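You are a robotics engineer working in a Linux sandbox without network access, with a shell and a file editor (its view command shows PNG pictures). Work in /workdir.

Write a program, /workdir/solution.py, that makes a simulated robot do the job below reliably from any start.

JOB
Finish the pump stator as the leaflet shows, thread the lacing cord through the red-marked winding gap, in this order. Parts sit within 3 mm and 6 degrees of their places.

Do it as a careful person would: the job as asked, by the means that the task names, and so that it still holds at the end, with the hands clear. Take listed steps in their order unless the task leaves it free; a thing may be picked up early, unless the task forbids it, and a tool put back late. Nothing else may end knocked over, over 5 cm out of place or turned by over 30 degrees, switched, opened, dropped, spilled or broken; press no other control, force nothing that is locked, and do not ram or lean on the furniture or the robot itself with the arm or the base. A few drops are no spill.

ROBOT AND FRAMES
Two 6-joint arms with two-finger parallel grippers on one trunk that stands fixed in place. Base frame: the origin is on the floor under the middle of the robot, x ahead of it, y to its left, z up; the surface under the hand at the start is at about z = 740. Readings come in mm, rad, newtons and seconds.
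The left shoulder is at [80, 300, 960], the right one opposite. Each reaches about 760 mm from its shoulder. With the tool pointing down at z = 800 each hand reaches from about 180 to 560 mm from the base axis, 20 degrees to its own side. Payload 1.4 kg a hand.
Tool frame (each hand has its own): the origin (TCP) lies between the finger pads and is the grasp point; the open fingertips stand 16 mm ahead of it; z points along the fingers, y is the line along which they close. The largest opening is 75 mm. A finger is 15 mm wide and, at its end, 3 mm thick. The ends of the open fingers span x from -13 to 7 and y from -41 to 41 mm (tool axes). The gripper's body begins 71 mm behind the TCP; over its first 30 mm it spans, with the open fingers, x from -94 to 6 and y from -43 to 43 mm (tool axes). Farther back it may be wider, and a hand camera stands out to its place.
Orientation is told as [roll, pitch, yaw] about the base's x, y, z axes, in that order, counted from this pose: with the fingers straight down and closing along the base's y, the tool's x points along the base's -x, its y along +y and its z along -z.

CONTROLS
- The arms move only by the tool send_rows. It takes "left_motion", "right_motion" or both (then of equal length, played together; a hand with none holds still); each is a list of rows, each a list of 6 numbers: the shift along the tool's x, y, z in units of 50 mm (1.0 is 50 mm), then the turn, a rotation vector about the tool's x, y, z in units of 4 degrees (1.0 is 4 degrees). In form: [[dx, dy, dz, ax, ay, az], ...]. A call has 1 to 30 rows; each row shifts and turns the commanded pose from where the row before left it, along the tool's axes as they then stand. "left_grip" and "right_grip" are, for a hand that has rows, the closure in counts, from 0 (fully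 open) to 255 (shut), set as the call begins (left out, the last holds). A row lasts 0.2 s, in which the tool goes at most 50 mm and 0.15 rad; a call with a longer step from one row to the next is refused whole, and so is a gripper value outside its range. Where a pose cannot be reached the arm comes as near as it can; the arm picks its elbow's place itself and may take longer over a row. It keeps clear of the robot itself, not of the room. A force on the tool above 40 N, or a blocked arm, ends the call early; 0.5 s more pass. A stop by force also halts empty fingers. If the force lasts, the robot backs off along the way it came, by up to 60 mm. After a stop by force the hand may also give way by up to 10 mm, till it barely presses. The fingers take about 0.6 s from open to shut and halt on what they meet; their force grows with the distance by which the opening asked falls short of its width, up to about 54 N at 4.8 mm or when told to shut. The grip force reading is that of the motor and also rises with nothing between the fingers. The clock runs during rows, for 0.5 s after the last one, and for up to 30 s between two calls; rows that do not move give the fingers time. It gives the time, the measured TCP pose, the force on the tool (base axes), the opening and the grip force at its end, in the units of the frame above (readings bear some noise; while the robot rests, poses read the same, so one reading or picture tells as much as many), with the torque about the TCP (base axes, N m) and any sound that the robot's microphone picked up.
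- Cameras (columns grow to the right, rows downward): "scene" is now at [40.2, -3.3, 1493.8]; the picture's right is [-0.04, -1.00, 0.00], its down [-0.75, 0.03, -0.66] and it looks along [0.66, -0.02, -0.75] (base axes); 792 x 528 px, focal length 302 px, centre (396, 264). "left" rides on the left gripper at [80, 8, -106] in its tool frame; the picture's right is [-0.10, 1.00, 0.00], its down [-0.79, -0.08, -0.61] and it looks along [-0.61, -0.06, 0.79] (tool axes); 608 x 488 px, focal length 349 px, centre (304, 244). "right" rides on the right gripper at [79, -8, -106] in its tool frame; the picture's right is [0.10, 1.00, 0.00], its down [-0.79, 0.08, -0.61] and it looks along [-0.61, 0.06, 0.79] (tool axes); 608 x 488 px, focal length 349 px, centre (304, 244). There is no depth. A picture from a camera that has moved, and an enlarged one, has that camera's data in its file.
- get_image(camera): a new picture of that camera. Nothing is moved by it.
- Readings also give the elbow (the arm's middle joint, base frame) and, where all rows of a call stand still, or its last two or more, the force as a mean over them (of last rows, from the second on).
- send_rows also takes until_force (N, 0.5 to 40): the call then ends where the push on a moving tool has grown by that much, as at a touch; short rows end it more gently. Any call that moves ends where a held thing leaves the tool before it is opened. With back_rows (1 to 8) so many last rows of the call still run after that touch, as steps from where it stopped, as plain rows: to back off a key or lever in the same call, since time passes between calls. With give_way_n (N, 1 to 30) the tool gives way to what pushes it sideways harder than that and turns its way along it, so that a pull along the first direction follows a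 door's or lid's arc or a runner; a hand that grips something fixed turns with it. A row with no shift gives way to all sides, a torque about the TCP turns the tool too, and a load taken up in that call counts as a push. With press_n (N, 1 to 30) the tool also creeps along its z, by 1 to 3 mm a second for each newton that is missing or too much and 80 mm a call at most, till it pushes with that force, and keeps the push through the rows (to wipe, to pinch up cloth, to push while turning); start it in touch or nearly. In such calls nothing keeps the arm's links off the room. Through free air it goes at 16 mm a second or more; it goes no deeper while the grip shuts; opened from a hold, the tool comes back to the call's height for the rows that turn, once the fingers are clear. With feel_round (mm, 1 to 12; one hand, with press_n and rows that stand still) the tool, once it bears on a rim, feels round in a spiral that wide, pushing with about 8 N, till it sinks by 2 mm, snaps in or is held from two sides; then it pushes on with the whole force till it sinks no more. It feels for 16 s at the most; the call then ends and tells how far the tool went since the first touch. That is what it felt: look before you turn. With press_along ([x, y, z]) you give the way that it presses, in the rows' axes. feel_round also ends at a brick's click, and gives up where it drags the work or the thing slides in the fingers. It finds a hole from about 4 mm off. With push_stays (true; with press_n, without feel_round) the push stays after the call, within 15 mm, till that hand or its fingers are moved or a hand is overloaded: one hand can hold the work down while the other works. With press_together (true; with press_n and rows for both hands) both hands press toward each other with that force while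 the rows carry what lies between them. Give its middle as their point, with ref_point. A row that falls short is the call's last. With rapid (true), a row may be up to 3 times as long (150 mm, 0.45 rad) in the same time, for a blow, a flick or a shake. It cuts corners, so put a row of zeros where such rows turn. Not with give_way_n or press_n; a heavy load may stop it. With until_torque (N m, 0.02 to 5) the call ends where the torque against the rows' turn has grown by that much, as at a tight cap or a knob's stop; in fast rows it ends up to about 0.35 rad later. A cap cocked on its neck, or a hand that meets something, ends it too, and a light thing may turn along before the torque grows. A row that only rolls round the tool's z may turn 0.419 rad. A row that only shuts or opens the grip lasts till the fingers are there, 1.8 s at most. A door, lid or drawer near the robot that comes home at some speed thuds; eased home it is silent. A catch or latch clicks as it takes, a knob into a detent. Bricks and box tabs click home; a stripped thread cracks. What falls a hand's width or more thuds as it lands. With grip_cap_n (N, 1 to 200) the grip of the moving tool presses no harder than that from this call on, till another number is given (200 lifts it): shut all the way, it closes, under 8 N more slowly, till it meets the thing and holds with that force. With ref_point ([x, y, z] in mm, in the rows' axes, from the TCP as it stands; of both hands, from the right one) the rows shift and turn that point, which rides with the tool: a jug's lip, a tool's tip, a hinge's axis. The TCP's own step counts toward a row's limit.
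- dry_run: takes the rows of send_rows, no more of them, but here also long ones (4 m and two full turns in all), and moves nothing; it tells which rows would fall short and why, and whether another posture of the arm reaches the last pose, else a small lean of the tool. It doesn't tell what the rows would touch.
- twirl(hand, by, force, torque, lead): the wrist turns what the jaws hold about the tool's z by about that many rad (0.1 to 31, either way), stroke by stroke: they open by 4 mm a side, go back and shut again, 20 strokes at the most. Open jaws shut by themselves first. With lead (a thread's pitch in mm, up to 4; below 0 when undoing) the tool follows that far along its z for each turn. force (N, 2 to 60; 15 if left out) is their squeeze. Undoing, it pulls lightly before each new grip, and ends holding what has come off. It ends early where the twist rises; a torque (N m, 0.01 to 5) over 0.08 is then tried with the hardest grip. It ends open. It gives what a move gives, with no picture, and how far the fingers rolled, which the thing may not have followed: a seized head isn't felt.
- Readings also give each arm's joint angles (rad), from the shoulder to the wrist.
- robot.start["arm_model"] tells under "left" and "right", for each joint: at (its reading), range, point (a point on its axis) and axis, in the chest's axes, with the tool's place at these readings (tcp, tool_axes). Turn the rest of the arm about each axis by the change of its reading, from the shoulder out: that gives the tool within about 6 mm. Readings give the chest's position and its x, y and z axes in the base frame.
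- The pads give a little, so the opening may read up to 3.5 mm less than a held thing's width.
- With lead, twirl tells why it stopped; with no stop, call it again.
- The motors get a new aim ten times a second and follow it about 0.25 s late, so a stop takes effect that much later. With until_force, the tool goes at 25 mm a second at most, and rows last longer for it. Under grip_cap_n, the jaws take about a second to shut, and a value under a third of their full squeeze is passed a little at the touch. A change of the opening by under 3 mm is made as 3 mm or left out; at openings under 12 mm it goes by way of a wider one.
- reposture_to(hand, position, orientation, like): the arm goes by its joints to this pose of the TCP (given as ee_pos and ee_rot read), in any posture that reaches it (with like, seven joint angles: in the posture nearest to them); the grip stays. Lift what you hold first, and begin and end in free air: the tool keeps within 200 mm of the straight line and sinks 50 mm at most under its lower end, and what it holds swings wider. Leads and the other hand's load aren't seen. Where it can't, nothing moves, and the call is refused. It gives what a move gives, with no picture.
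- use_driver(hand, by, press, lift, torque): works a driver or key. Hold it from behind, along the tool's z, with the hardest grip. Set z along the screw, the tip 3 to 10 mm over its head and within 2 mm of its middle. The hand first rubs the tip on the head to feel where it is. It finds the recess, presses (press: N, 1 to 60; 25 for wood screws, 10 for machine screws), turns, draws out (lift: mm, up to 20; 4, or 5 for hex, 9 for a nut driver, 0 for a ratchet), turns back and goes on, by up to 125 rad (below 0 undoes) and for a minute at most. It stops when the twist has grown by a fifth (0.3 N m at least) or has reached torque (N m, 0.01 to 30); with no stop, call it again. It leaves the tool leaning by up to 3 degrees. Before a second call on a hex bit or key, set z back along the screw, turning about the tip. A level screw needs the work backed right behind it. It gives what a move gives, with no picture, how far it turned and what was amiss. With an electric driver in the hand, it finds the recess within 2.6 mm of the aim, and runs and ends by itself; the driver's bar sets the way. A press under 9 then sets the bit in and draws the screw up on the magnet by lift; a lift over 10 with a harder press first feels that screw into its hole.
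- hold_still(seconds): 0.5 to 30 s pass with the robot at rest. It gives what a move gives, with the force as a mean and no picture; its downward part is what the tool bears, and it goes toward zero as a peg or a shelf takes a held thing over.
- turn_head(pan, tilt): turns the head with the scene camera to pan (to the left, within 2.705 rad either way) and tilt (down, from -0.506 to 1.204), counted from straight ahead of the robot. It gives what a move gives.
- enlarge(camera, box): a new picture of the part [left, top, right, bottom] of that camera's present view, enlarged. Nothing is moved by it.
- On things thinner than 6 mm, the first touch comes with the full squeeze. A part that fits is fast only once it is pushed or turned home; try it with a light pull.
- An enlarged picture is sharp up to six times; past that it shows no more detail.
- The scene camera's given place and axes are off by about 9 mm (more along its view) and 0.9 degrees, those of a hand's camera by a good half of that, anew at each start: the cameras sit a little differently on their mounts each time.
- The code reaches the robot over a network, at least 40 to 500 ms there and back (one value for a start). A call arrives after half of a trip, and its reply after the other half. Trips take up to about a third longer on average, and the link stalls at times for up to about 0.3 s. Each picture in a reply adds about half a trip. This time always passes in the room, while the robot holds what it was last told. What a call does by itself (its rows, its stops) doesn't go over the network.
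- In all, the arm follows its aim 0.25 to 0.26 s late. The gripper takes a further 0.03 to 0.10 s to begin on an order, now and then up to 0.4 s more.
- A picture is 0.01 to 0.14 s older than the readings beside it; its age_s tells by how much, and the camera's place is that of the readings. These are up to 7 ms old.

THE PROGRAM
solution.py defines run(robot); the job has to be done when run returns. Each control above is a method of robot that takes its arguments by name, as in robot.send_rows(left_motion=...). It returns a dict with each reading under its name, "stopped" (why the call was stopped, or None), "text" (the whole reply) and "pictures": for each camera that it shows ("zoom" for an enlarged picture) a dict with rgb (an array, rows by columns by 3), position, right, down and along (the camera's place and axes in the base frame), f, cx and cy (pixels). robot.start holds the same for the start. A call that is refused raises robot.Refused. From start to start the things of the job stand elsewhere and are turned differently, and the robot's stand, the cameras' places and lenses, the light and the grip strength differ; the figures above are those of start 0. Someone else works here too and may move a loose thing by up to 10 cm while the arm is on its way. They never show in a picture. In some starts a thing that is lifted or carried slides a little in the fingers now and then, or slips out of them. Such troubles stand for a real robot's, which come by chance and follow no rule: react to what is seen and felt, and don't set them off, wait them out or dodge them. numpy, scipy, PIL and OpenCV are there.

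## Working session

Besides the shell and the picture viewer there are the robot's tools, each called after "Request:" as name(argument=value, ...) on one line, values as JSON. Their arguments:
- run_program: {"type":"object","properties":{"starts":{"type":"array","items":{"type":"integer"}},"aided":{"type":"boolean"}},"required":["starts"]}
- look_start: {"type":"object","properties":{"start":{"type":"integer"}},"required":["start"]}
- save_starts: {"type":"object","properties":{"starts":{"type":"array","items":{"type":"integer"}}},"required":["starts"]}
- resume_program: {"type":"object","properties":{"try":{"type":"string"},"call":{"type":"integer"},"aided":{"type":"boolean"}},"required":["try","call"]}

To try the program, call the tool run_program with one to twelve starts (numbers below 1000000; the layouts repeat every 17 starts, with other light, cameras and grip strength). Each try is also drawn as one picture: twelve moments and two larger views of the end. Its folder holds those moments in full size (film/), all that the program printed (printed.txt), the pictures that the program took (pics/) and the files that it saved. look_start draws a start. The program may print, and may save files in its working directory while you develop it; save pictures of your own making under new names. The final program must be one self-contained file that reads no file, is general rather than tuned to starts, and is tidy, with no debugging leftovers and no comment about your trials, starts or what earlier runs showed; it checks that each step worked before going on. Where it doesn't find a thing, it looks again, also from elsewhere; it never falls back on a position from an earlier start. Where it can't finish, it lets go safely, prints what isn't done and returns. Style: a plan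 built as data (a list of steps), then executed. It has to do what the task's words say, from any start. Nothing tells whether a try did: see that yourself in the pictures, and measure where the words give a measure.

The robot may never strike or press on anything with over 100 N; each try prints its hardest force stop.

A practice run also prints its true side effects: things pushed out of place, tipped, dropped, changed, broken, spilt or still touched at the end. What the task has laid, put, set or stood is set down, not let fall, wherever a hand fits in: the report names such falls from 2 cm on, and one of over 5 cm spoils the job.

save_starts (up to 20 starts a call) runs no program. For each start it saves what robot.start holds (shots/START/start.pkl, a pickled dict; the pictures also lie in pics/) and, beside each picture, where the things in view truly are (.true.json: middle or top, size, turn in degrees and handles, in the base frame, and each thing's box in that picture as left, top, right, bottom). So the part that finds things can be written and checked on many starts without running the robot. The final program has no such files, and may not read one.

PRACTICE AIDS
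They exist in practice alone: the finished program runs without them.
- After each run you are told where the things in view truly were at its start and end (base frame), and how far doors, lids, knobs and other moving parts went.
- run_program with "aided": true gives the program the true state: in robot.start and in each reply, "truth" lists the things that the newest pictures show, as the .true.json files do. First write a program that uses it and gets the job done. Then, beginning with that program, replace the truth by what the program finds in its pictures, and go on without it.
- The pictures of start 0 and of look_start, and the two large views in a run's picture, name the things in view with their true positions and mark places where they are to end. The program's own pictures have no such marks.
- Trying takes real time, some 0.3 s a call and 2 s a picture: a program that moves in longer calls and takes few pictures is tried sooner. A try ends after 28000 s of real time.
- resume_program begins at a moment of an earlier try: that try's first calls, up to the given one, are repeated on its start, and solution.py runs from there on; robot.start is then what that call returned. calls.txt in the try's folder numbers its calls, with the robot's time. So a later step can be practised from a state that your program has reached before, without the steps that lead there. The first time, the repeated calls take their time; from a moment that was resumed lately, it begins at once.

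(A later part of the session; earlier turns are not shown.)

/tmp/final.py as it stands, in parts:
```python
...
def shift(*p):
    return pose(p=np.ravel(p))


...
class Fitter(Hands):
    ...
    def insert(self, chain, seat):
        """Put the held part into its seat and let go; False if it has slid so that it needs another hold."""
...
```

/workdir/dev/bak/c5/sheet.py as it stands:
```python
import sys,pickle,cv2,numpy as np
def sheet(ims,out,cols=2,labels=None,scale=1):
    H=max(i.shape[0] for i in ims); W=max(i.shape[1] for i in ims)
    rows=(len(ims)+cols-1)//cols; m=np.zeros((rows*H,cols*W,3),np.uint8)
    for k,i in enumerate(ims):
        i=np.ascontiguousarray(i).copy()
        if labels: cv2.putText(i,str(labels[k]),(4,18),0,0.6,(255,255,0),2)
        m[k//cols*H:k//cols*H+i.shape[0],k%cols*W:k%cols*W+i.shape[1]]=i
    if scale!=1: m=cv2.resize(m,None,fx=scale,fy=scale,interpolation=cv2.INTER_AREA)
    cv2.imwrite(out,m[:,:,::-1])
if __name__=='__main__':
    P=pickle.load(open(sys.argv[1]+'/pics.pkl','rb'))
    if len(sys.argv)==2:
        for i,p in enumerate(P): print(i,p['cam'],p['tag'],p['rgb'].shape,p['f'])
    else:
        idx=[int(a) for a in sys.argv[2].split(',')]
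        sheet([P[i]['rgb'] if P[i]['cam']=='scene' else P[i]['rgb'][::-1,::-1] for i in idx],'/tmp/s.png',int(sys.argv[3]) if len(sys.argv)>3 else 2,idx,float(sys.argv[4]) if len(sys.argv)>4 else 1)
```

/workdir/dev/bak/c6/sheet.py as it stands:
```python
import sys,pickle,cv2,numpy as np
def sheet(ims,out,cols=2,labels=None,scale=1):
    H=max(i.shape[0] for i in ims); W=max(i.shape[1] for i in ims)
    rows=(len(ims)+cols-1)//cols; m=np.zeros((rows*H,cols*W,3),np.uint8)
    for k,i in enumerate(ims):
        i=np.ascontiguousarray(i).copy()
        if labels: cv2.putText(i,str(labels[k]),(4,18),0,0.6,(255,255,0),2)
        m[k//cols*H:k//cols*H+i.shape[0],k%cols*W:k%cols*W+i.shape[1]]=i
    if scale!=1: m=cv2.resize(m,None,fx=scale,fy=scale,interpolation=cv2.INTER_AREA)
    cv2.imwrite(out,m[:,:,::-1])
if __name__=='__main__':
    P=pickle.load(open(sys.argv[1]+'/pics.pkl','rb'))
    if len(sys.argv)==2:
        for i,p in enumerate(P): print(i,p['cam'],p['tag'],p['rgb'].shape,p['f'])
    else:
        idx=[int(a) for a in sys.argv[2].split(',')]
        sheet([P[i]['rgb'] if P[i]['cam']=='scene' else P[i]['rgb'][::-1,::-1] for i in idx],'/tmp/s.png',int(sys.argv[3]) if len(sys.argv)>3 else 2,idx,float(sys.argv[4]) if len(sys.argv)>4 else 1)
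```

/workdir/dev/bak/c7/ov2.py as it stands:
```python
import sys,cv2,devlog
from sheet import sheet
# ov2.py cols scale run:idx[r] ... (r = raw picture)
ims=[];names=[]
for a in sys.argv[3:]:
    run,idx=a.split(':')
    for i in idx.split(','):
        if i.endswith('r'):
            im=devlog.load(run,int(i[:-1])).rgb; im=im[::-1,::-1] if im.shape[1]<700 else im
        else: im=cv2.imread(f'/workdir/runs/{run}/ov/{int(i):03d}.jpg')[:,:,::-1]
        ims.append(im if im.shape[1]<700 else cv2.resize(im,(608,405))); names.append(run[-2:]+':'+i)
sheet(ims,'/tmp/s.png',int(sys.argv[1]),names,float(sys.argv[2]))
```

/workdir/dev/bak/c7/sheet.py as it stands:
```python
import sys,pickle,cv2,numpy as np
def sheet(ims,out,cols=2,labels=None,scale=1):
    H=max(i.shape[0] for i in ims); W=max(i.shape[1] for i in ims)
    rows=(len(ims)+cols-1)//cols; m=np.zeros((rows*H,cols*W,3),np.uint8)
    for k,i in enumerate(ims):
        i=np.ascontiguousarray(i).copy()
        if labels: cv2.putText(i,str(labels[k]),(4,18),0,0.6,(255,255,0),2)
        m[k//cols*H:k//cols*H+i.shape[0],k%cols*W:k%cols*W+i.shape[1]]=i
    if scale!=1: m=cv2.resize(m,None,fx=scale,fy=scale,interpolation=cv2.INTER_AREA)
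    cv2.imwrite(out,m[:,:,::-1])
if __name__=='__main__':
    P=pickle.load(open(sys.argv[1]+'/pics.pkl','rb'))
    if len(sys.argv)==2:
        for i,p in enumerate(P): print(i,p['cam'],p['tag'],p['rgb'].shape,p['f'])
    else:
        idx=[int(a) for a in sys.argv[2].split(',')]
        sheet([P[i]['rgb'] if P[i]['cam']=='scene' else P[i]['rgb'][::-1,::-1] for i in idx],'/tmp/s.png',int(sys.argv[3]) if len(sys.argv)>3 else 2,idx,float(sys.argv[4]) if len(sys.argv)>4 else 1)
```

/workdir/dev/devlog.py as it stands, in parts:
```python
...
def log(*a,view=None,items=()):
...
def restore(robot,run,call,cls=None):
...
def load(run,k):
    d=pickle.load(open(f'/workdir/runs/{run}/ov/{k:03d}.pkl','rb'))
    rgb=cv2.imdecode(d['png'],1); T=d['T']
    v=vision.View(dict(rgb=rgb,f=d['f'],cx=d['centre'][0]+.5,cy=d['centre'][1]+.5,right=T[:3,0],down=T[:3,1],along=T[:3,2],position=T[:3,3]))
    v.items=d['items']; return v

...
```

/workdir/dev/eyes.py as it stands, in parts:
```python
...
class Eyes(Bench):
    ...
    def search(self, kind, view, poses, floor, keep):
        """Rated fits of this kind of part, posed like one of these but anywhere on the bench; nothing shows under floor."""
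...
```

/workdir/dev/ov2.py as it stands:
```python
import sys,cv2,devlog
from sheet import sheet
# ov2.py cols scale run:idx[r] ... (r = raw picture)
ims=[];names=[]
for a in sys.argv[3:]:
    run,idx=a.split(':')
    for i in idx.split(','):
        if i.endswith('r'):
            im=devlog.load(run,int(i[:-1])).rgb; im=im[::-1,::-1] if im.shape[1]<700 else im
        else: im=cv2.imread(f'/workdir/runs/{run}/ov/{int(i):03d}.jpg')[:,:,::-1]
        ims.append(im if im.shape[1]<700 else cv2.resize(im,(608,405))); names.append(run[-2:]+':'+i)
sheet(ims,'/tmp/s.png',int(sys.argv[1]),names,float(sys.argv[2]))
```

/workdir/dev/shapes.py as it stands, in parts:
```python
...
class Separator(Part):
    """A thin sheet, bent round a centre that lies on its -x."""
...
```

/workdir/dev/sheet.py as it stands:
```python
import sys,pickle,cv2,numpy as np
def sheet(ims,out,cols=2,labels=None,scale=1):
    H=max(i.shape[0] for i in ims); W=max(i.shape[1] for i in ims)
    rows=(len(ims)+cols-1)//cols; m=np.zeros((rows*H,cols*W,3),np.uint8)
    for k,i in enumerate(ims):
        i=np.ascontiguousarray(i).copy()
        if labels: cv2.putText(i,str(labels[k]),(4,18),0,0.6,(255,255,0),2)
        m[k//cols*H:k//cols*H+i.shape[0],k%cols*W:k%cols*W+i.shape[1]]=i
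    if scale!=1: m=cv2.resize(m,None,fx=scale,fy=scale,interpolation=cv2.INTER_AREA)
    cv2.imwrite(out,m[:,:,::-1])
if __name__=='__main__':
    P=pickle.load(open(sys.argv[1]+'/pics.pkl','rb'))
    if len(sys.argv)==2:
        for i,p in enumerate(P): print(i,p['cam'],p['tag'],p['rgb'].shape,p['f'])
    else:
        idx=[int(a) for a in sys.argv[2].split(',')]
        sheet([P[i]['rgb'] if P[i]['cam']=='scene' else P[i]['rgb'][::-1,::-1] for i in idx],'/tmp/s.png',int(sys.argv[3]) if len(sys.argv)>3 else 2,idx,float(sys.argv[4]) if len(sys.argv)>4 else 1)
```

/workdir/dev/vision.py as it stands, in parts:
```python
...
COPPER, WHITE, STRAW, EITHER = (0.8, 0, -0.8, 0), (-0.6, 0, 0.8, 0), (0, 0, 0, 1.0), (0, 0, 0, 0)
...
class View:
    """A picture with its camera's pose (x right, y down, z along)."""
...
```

View /tmp/s.png

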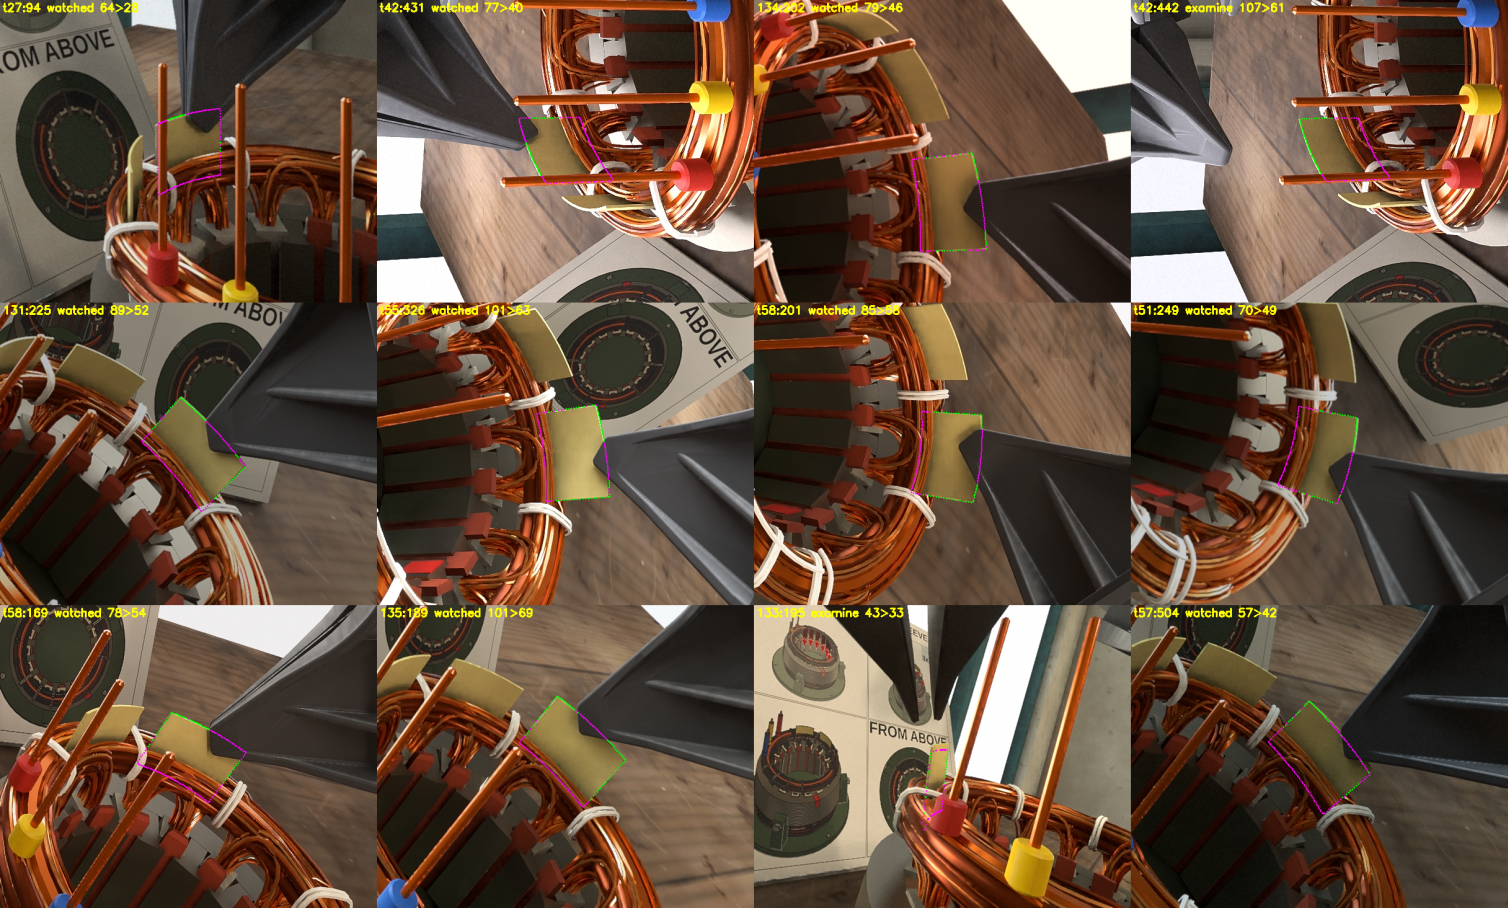

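```bash
cd /workdir/dev; ls ../runs/028_start132/pics | sed -n '1,60p' | tr '\n' ' '; echo; grep "===== [45] " ../runs/028_start132/log.txt; sed -n '22,32p' ../runs/028_start132/calls.txt | cut -c1-150; cat ../runs/028_start132/pics/$(ls ../runs/028_start132/pics | grep json | sed -n 20p) | head -c 600; ls /tmp/*.py | tr '\n' ' '
```

```text
000_left.json 000_left.png 000_right.json 000_right.png 000_scene.json 000_scene.png 001_zoom.json 001_zoom.png 003_zoom.json 003_zoom.png 006_scene.json 006_scene.png 007_zoom.json 007_zoom.png 010_zoom.json 010_zoom.png 013_zoom.json 013_zoom.png 017_zoom.json 017_zoom.png 020_zoom.json 020_zoom.png 025_zoom.json 025_zoom.png 028_zoom.json 028_zoom.png 032_zoom.json 032_zoom.png 036_zoom.json 036_zoom.png 039_zoom.json 039_zoom.png 040_zoom.json 040_zoom.png 041_zoom.json 041_zoom.png 045_zoom.json 045_zoom.png 053_zoom.json 053_zoom.png 061_zoom.json 061_zoom.png 064_zoom.json 064_zoom.png 071_zoom.json 071_zoom.png 075_zoom.json 075_zoom.png 077_zoom.json 077_zoom.png 080_zoom.json 080_zoom.png 082_zoom.json 082_zoom.png 084_zoom.json 084_zoom.png 087_zoom.json 087_zoom.png 096_zoom.json 096_zoom.png 
  110 c26 t76 ===== 4 finding the parts cpu 20 MB 141 
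  122 c30 t82 ===== 5 slot wedge at 56.25 degrees cpu 22 MB 141 
22 65.5 s send_rows
23 65.6 s enlarge
24 74.5 s send_rows
25 75.8 s send_rows
26 75.9 s enlarge
27 82.4 s send_rows
28 82.5 s enlarge
29 83.0 s enlarge
30 83.7 s enlarge
31 92.4 s send_rows
32 95.2 s send_rows
{"position": [335.1, 189.6, 813.3], "right": [-0.0523, 0.9953, -0.0819], "down": [-0.1643, 0.0722, 0.9838], "along": [0.985, 0.0649, 0.1598], "f": 737.0, "cx": 301.3, "cy": 451.1, "age_s": 0.093}/tmp/a.py /tmp/b.py /tmp/bk.py /tmp/bl.py /tmp/built.py /tmp/bv.py /tmp/c.py /tmp/ch.py /tmp/e.py /tmp/ek.py /tmp/end.py /tmp/f3.py /tmp/fb.py /tmp/final.py /tmp/fine.py /tmp/fv.py /tmp/m.py /tmp/p.py /tmp/rel.py /tmp/rk.py /tmp/rt.py /tmp/rv.py /tmp/sepcol.py /tmp/sepdata.py /tmp/septest.py /tmp/septest2.py /tmp/sol.py /tmp/straw.py /tmp/t.py /tmp/t1.py /tmp/t2.py /tmp/t3.py /tmp/t4.py /tmp/t5.py /tmp/t6.py /tmp/t7.py /tmp/t8.py /tmp/t9.py /tmp/wv.py /tmp/ys.py /tmp/z.py 
```

```bash
cd /workdir/dev; cat > /tmp/svtest.py <<'E'
import sys,glob,re,json,pickle,numpy as np,cv2
sys.path.insert(0,'/workdir/dev')
import devlog; devlog.STATE['offline']=True
from job import *
for f in sorted(glob.glob('/workdir/runs/02[5-8]*/log.txt')):
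    run=f.split('/')[-2]; txt=open(f).read()
    c=int(re.search(r'c(\d+) t\d+ ===== 4',txt)[1])
    job=devlog.restore(None,run,c,Job)
    views=[]
    for j in sorted(glob.glob(f'/workdir/runs/{run}/pics/*_zoom.json')):
        d=json.load(open(j))
        if d['position'][2]>1400:
            d['rgb']=cv2.imread(j[:-4]+'png')[...,::-1].copy(); views.append(View(d,job.head))
            if len(views)==3: break
    v=views[2]; out=[]
    for cue in((-1.0,2.0,-1.0,0),STRAW):
        Separator.CUE=cue; found=[]
        for view in views[1:3]:
            for m,fit in job.search(Separator,view,[shift(0,0,BENCH+12)],BENCH+20,24): found.append((m,fit.T[:3,3]))
        best=[]
        for m,p in sorted(found,key=lambda s:-s[0]):
            if all(np.hypot(*(p-q)[:2])>20 for _,q in best): best.append((m,p))
        out.append(' '.join(f'{m:.2f}'+('' if abs(p[0]+70)<10 and -360<p[1]<-230 else '!') for m,p in best[:5]))
    print(run,' | '.join(out))
E
time ./py /tmp/svtest.py
```

```text
025_start51 0.45 0.43 0.42 0.18! 0.05! | 0.54 0.53 0.49 0.14! 0.08!
025_start52 0.38 0.38 0.38 0.16! | 0.46 0.44 0.43 0.15! 0.08!
025_start53 0.43 0.42 0.40 0.16! 0.14! | 0.53 0.53 0.52 0.19! 0.16!
025_start54 0.48 0.44 0.43 0.15! 0.07! | 0.58 0.53 0.52 0.18! 0.06
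025_start55 0.37 0.36 0.35 0.12! | 0.46 0.45 0.45 0.14! 0.13!
025_start57 0.50 0.43 0.40 0.16! 0.09! | 0.60 0.57 0.48 0.18! 0.14!
025_start58 0.46 0.46 0.40 0.13! 0.09! | 0.56 0.53 0.48 0.21! 0.14!
025_start67 0.42 0.38 0.37 0.20! 0.14! | 0.62 0.61 0.59 0.24!
026_start101 0.53 0.47 0.47 0.23! 0.08! | 0.54 0.51 0.50 0.20! 0.07!
026_start118 0.40 0.38 0.37 0.14! | 0.51 0.50 0.47 0.17! 0.15!
026_start69 0.45 0.43 0.42 0.18! | 0.57 0.55 0.55 0.17!
026_start71 0.45 0.41 0.37 0.20! 0.12! | 0.55 0.50 0.46 0.25! 0.14!
026_start84 0.41 0.39 0.38 0.15! | 0.51 0.50 0.48 0.15! 0.04!
026_start88 0.48 0.48 0.43 0.17! 0.07! | 0.55 0.54 0.49 0.18!
028_start124 0.42 0.41 0.40 0.16! | 0.56 0.56 0.54 0.20! 0.12!
028_start126 0.41 0.40 0.38 0.13! 0.11! | 0.56 0.54 0.54 0.16! 0.13!
028_start128 0.46 0.44 0.42 0.16! 0.14! | 0.58 0.56 0.51 0.21! 0.16!
028_start129 0.52 0.51 0.48 0.16! 0.16! | 0.62 0.60 0.59 0.19! 0.17!
028_start130 0.40 0.39 0.38 0.19! 0.06! | 0.62 0.62 0.60 0.21!
028_start131 0.40 0.39 0.38 0.12! | 0.47 0.46 0.46 0.10!
028_start132 0.42 0.42 0.38 0.16! 0.13! | 0.54 0.50 0.49 0.19!
028_start133 0.46 0.43 0.42 0.19! 0.19! | 0.58 0.55 0.55 0.22! 0.22!
028_start134 0.43 0.41 0.40 0.10! 0.09! | 0.54 0.54 0.52 0.13! 0.10!
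028_start135 0.48 0.42 0.42 0.19! 0.14! | 0.58 0.54 0.51 0.23! 0.21!
real	0m12.800s
user	0m12.179s
sys	0m0.221s
```

```bash
cd /workdir/dev; for s in 126 128 130 131; do grep -B1 -A1 "SLID" ../runs/028_start$s/log.txt | grep -v "SLID\|^--" | cut -c7-130; done; ./lg 028_start135 "===== 16" 400 130 | grep "chain\|AT \|ENTRY\|TROUBLE" | cut -c7- | head -40
```

```text
c485 t1008   wide 0.97 76 [-7.84 -0.28  3.17 -0.09  2.34 -0.41] 
c485 t1008 held red sleeve 0.97 76 [-7.84 -0.28  3.17 -0.09  2.34 -0.41] [ov254]
c542 t1136   wide 0.95 80 [ 6.95 -0.12 -1.11 -0.04 -2.93  0.2 ] 
c542 t1136 held yellow sleeve 0.95 80 [ 6.95 -0.12 -1.11 -0.04 -2.93  0.2 ] [ov290]
c360 t671   wide 0.87 77 [-0.51 -0.89 -0.38 -1.17  1.72  1.93] 
c360 t671 held phase separator 0.87 77 [-0.51 -0.89 -0.38 -1.17  1.72  1.93] [ov161]
c280 t492   wide 0.70 68 [-3.07 -8.06 -0.81 -4.66  2.5   0.09] 
c280 t492 held phase separator 0.70 68 [-3.07 -8.06 -0.81 -4.66  2.5   0.09] [ov116]
c322 t601   wide 0.89 64 [-0.74 -0.07 -0.13 -0.53  1.49  1.38] 
c322 t601 held phase separator 0.89 64 [-0.74 -0.07 -0.13 -0.53  1.49  1.38] [ov128]
c433 t789   wide 0.69 68 [-2.12  0.14  1.8   2.51  2.21  1.07] 
c433 t789 held phase separator 0.69 68 [-2.12  0.14  1.8   2.51  2.21  1.07] [ov192]
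c363 t671   wide 0.96 65 [-1.25  0.7   0.2   1.7   2.39  1.59] 
c363 t671 held phase separator 0.96 65 [-1.25  0.7   0.2   1.7   2.39  1.59] [ov156]
c516 t889 chain 0.53 [('left', 3)] 3.00 
c528 t924 chain 0.00 [('left', 40)] 3.00 
c540 t944 AT 4.51 [-1.42 -0.22  0.  ] 
c542 t946 AT 3.34 [-1.45  0.41  0.  ] 
c544 t949 AT 4.54 [ 0.06 -0.12  0.  ] 
c548 t954 ENTRY False -0.64 [ 0.37 -0.11  0.  ] 
c559 t969 AT 5.20 [0.32 0.3  0.  ] 
c564 t975 ENTRY False -0.96 [0.14 0.18 0.  ] 
c575 t991 AT 4.46 [-0.18 -0.63  0.  ] 
c579 t996 ENTRY False -0.80 [-0.29 -0.85  0.  ] 
c591 t1012 AT 3.28 [-0.22 -0.13  0.  ] 
c594 t1016 ENTRY False -0.60 [ 0.23 -0.32  0.  ] 
c605 t1031 AT 3.78 [ 0.2  -0.21  0.  ] 
c609 t1036 ENTRY False -0.33 [ 0.18 -0.46  0.  ] 
c620 t1052 AT 4.15 [ 0.26 -0.4   0.  ] 
c623 t1055 ENTRY False -0.38 [ 0.24 -0.56  0.  ] 
c625 t1059 TROUBLE the blue sleeve would not go in Traceback (most recent call last):
c625 t1059 chain 0.00 [('left', 40)] 3.00 
c642 t1086 AT 3.32 [-0.21  1.14  0.  ] 
c645 t1089 AT 2.82 [-0.36  1.16  0.  ] 
c648 t1092 AT 5.38 [0.4  0.78 0.  ] 
c651 t1096 AT 5.36 [0.3  0.31 0.  ] 
c659 t1105 ENTRY True -6.84 [ 0.72 -0.24  0.  ] 
c774 t1363 chain 17.06 [('right', 110)] 18.00 
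c787 t1409 chain 5.75 [('right', 204)] 15.00 
c804 t1436 AT 4.22 [ 0.08 -0.08 -0.02] 
c810 t1443 ENTRY True -7.21 [-0.24  0.24 -0.32] 
```

```bash
cd /workdir/dev; ./lg 028_start126 "===== 14" 26 130 | grep -v "route\|vantage" | cut -c7- | head -18;  awk '/ c556 /,/ c564 .*ENTRY/' ../runs/028_start135/log.txt | cut -c7-130 | head -24
```

```text
c472 t967 ===== 14 red sleeve on its lead cpu 158 MB 137 
c472 t967 CHECKPOINT 472 step 14 
c472 t967 chain 2.15 [('left', 4)] 3.00 
c476 t991 look left red sleeve 0.90 106 [  7.82 -11.98   4.85  -0.04   1.37   0.08] [0.9  0.74 0.76] [ov252]
c479 t997 look left red sleeve 0.57 62 [-4.11 -0.44  3.61 -1.01 -0.8   0.12] [0.29 0.73 0.24] [ov253]
c483 t1005 closed 6.10 [-1.25  0.35 -0.11  0.08 -0.27  0.25] [-0.09  0.45  0.57] 
c485 t1008   wide 0.97 76 [-7.84 -0.28  3.17 -0.09  2.34 -0.41] 
c485 t1008 SLID 
c485 t1008 held red sleeve 0.97 76 [-7.84 -0.28  3.17 -0.09  2.34 -0.41] [ov254]
c485 t1008 chain 0.28 [('left', 40)] 3.00 
c486 t1017 CHECKPOINT 486 approach 
c488 t1024 stator right 0.73 417 [-1.57  2.12 -0.    0.33 -0.11  0.11] [ov255]
c489 t1024 stator left 0.83 20 [ 1.61  0.89  0.04  0.22 -0.03  0.06] [ov256]
c490 t1024 stator right 0.73 327 [ 0.    0.16 -0.18  0.04 -0.01 -0.04] [ov257]
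c490 t1024 held red sleeve 0.96 75 [ 0.54  0.19 -0.06  0.19 -0.43 -0.02] [ov258]
c490 t1024 watched 0.81 47 [ 0.55  0.47  0.41 -0.9  -0.39 -0.2 ] [ov259]
c496 t1037 stator left 0.74 129 [ 0.1   0.5  -1.16 -0.3  -0.11 -0.03] [ov260]
c497 t1037 stator right 0.89 135 [-0.45 -0.51 -1.19 -0.06 -0.07  0.01] [ov261]
c556 t967   lead 6.32 [-0.13 -0.73  0.  ] lag [ 0.44 -0.79 -1.74] [0.17 0.12 1.44] 
c557 t968   lead 3.31 [0.08 0.32 0.  ] lag [ 0.49 -0.23 -1.74] [-0.25 -0.12  1.21] 
c558 t969   lead 0.51 [-0.03  0.28  0.  ] lag [ 0.45 -0.14 -1.44] [-0.07 -0.06  1.02] 
c559 t969 stator left 0.71 91 [-0.13 -0.72 -0.68 -0.07  0.   -0.04] [ov293]
c559 t969 held blue sleeve 0.99 81 [ 0.16 -0.08 -0.09 -0.05 -0.06 -0.03] [ov294]
c559 t969 AT 5.20 [0.32 0.3  0.  ] 
c559 t969 CHECKPOINT 559 mouth 
c559 t969   lead 13.20 [-0.32 -0.3   0.  ] lag [ 0.45 -0.13 -1.44] [-0.07 -0.06  1.02] 
c560 t972   lead 10.70 [-0.01 -0.5   0.  ] lag [ 0.57 -0.51 -1.94] [-0.02 -0.09  0.86] 
c561 t973   lead 7.60 [-0.12  0.15  0.  ] lag [ 0.38 -0.12 -1.85] [0.08 0.15 2.  ] 
c562 t974   lead 7.43 [-0.22 -0.03  0.  ] lag [ 0.4  -0.13 -4.64] [-0.09 -0.8   3.17] 
c563 t975   lead 7.25 [-0.38 -0.21  0.  ] lag [ 0.25 -0.15 -7.43] [-1.46 -0.88  5.83] 
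c564 t975 stator left 0.67 79 [ 0.03  0.01  0.29 -0.02 -0.   -0.02] [ov295]
c564 t975 held blue sleeve 1.00 82 [-0.16  0.09  0.05  0.12  0.1  -0.01] [ov296]
c564 t975 ENTRY False -0.96 [0.14 0.18 0.  ] 
```

```bash
cd /workdir/dev; grep -n "vantage right\|no vantage" ../runs/028_start135/log.txt | awk -F'c' '{print}' | tail -12 | cut -c1-100; ./py ov2.py 4 0.7 028_start126:252,253,254 028_start135:293,294,295,296r,299
```

```text
851: 1706 c529 t930 no vantage right 
883: 1768 c549 t957 no vantage right 
909: 1813 c565 t979 no vantage right 
934: 1853 c580 t999 no vantage right 
959: 1888 c595 t1020 no vantage right 
984: 1928 c610 t1040 no vantage right 
1026: 1971 c626 t1063 vantage right 0.42 4 [ -58.77 -275.28   93.23] 
1119: 2199 c680 t1157 vantage right 1.00 1 [-56.86  64.44 185.36] 
1161: 2279 c721 t1250 vantage right 1.00 1 [-39.31  -1.73 183.48] 
1165: 2291 c723 t1257 vantage right 0.81 41 [-173.64    7.92  136.1 ] 
1171: 2331 c725 t1267 vantage right 1.00 1 [-86.59  -6.43 155.39] 
1228: 2437 c774 t1363 vantage right 0.97 6 [-126.29  -36.62  111.1 ] 
```

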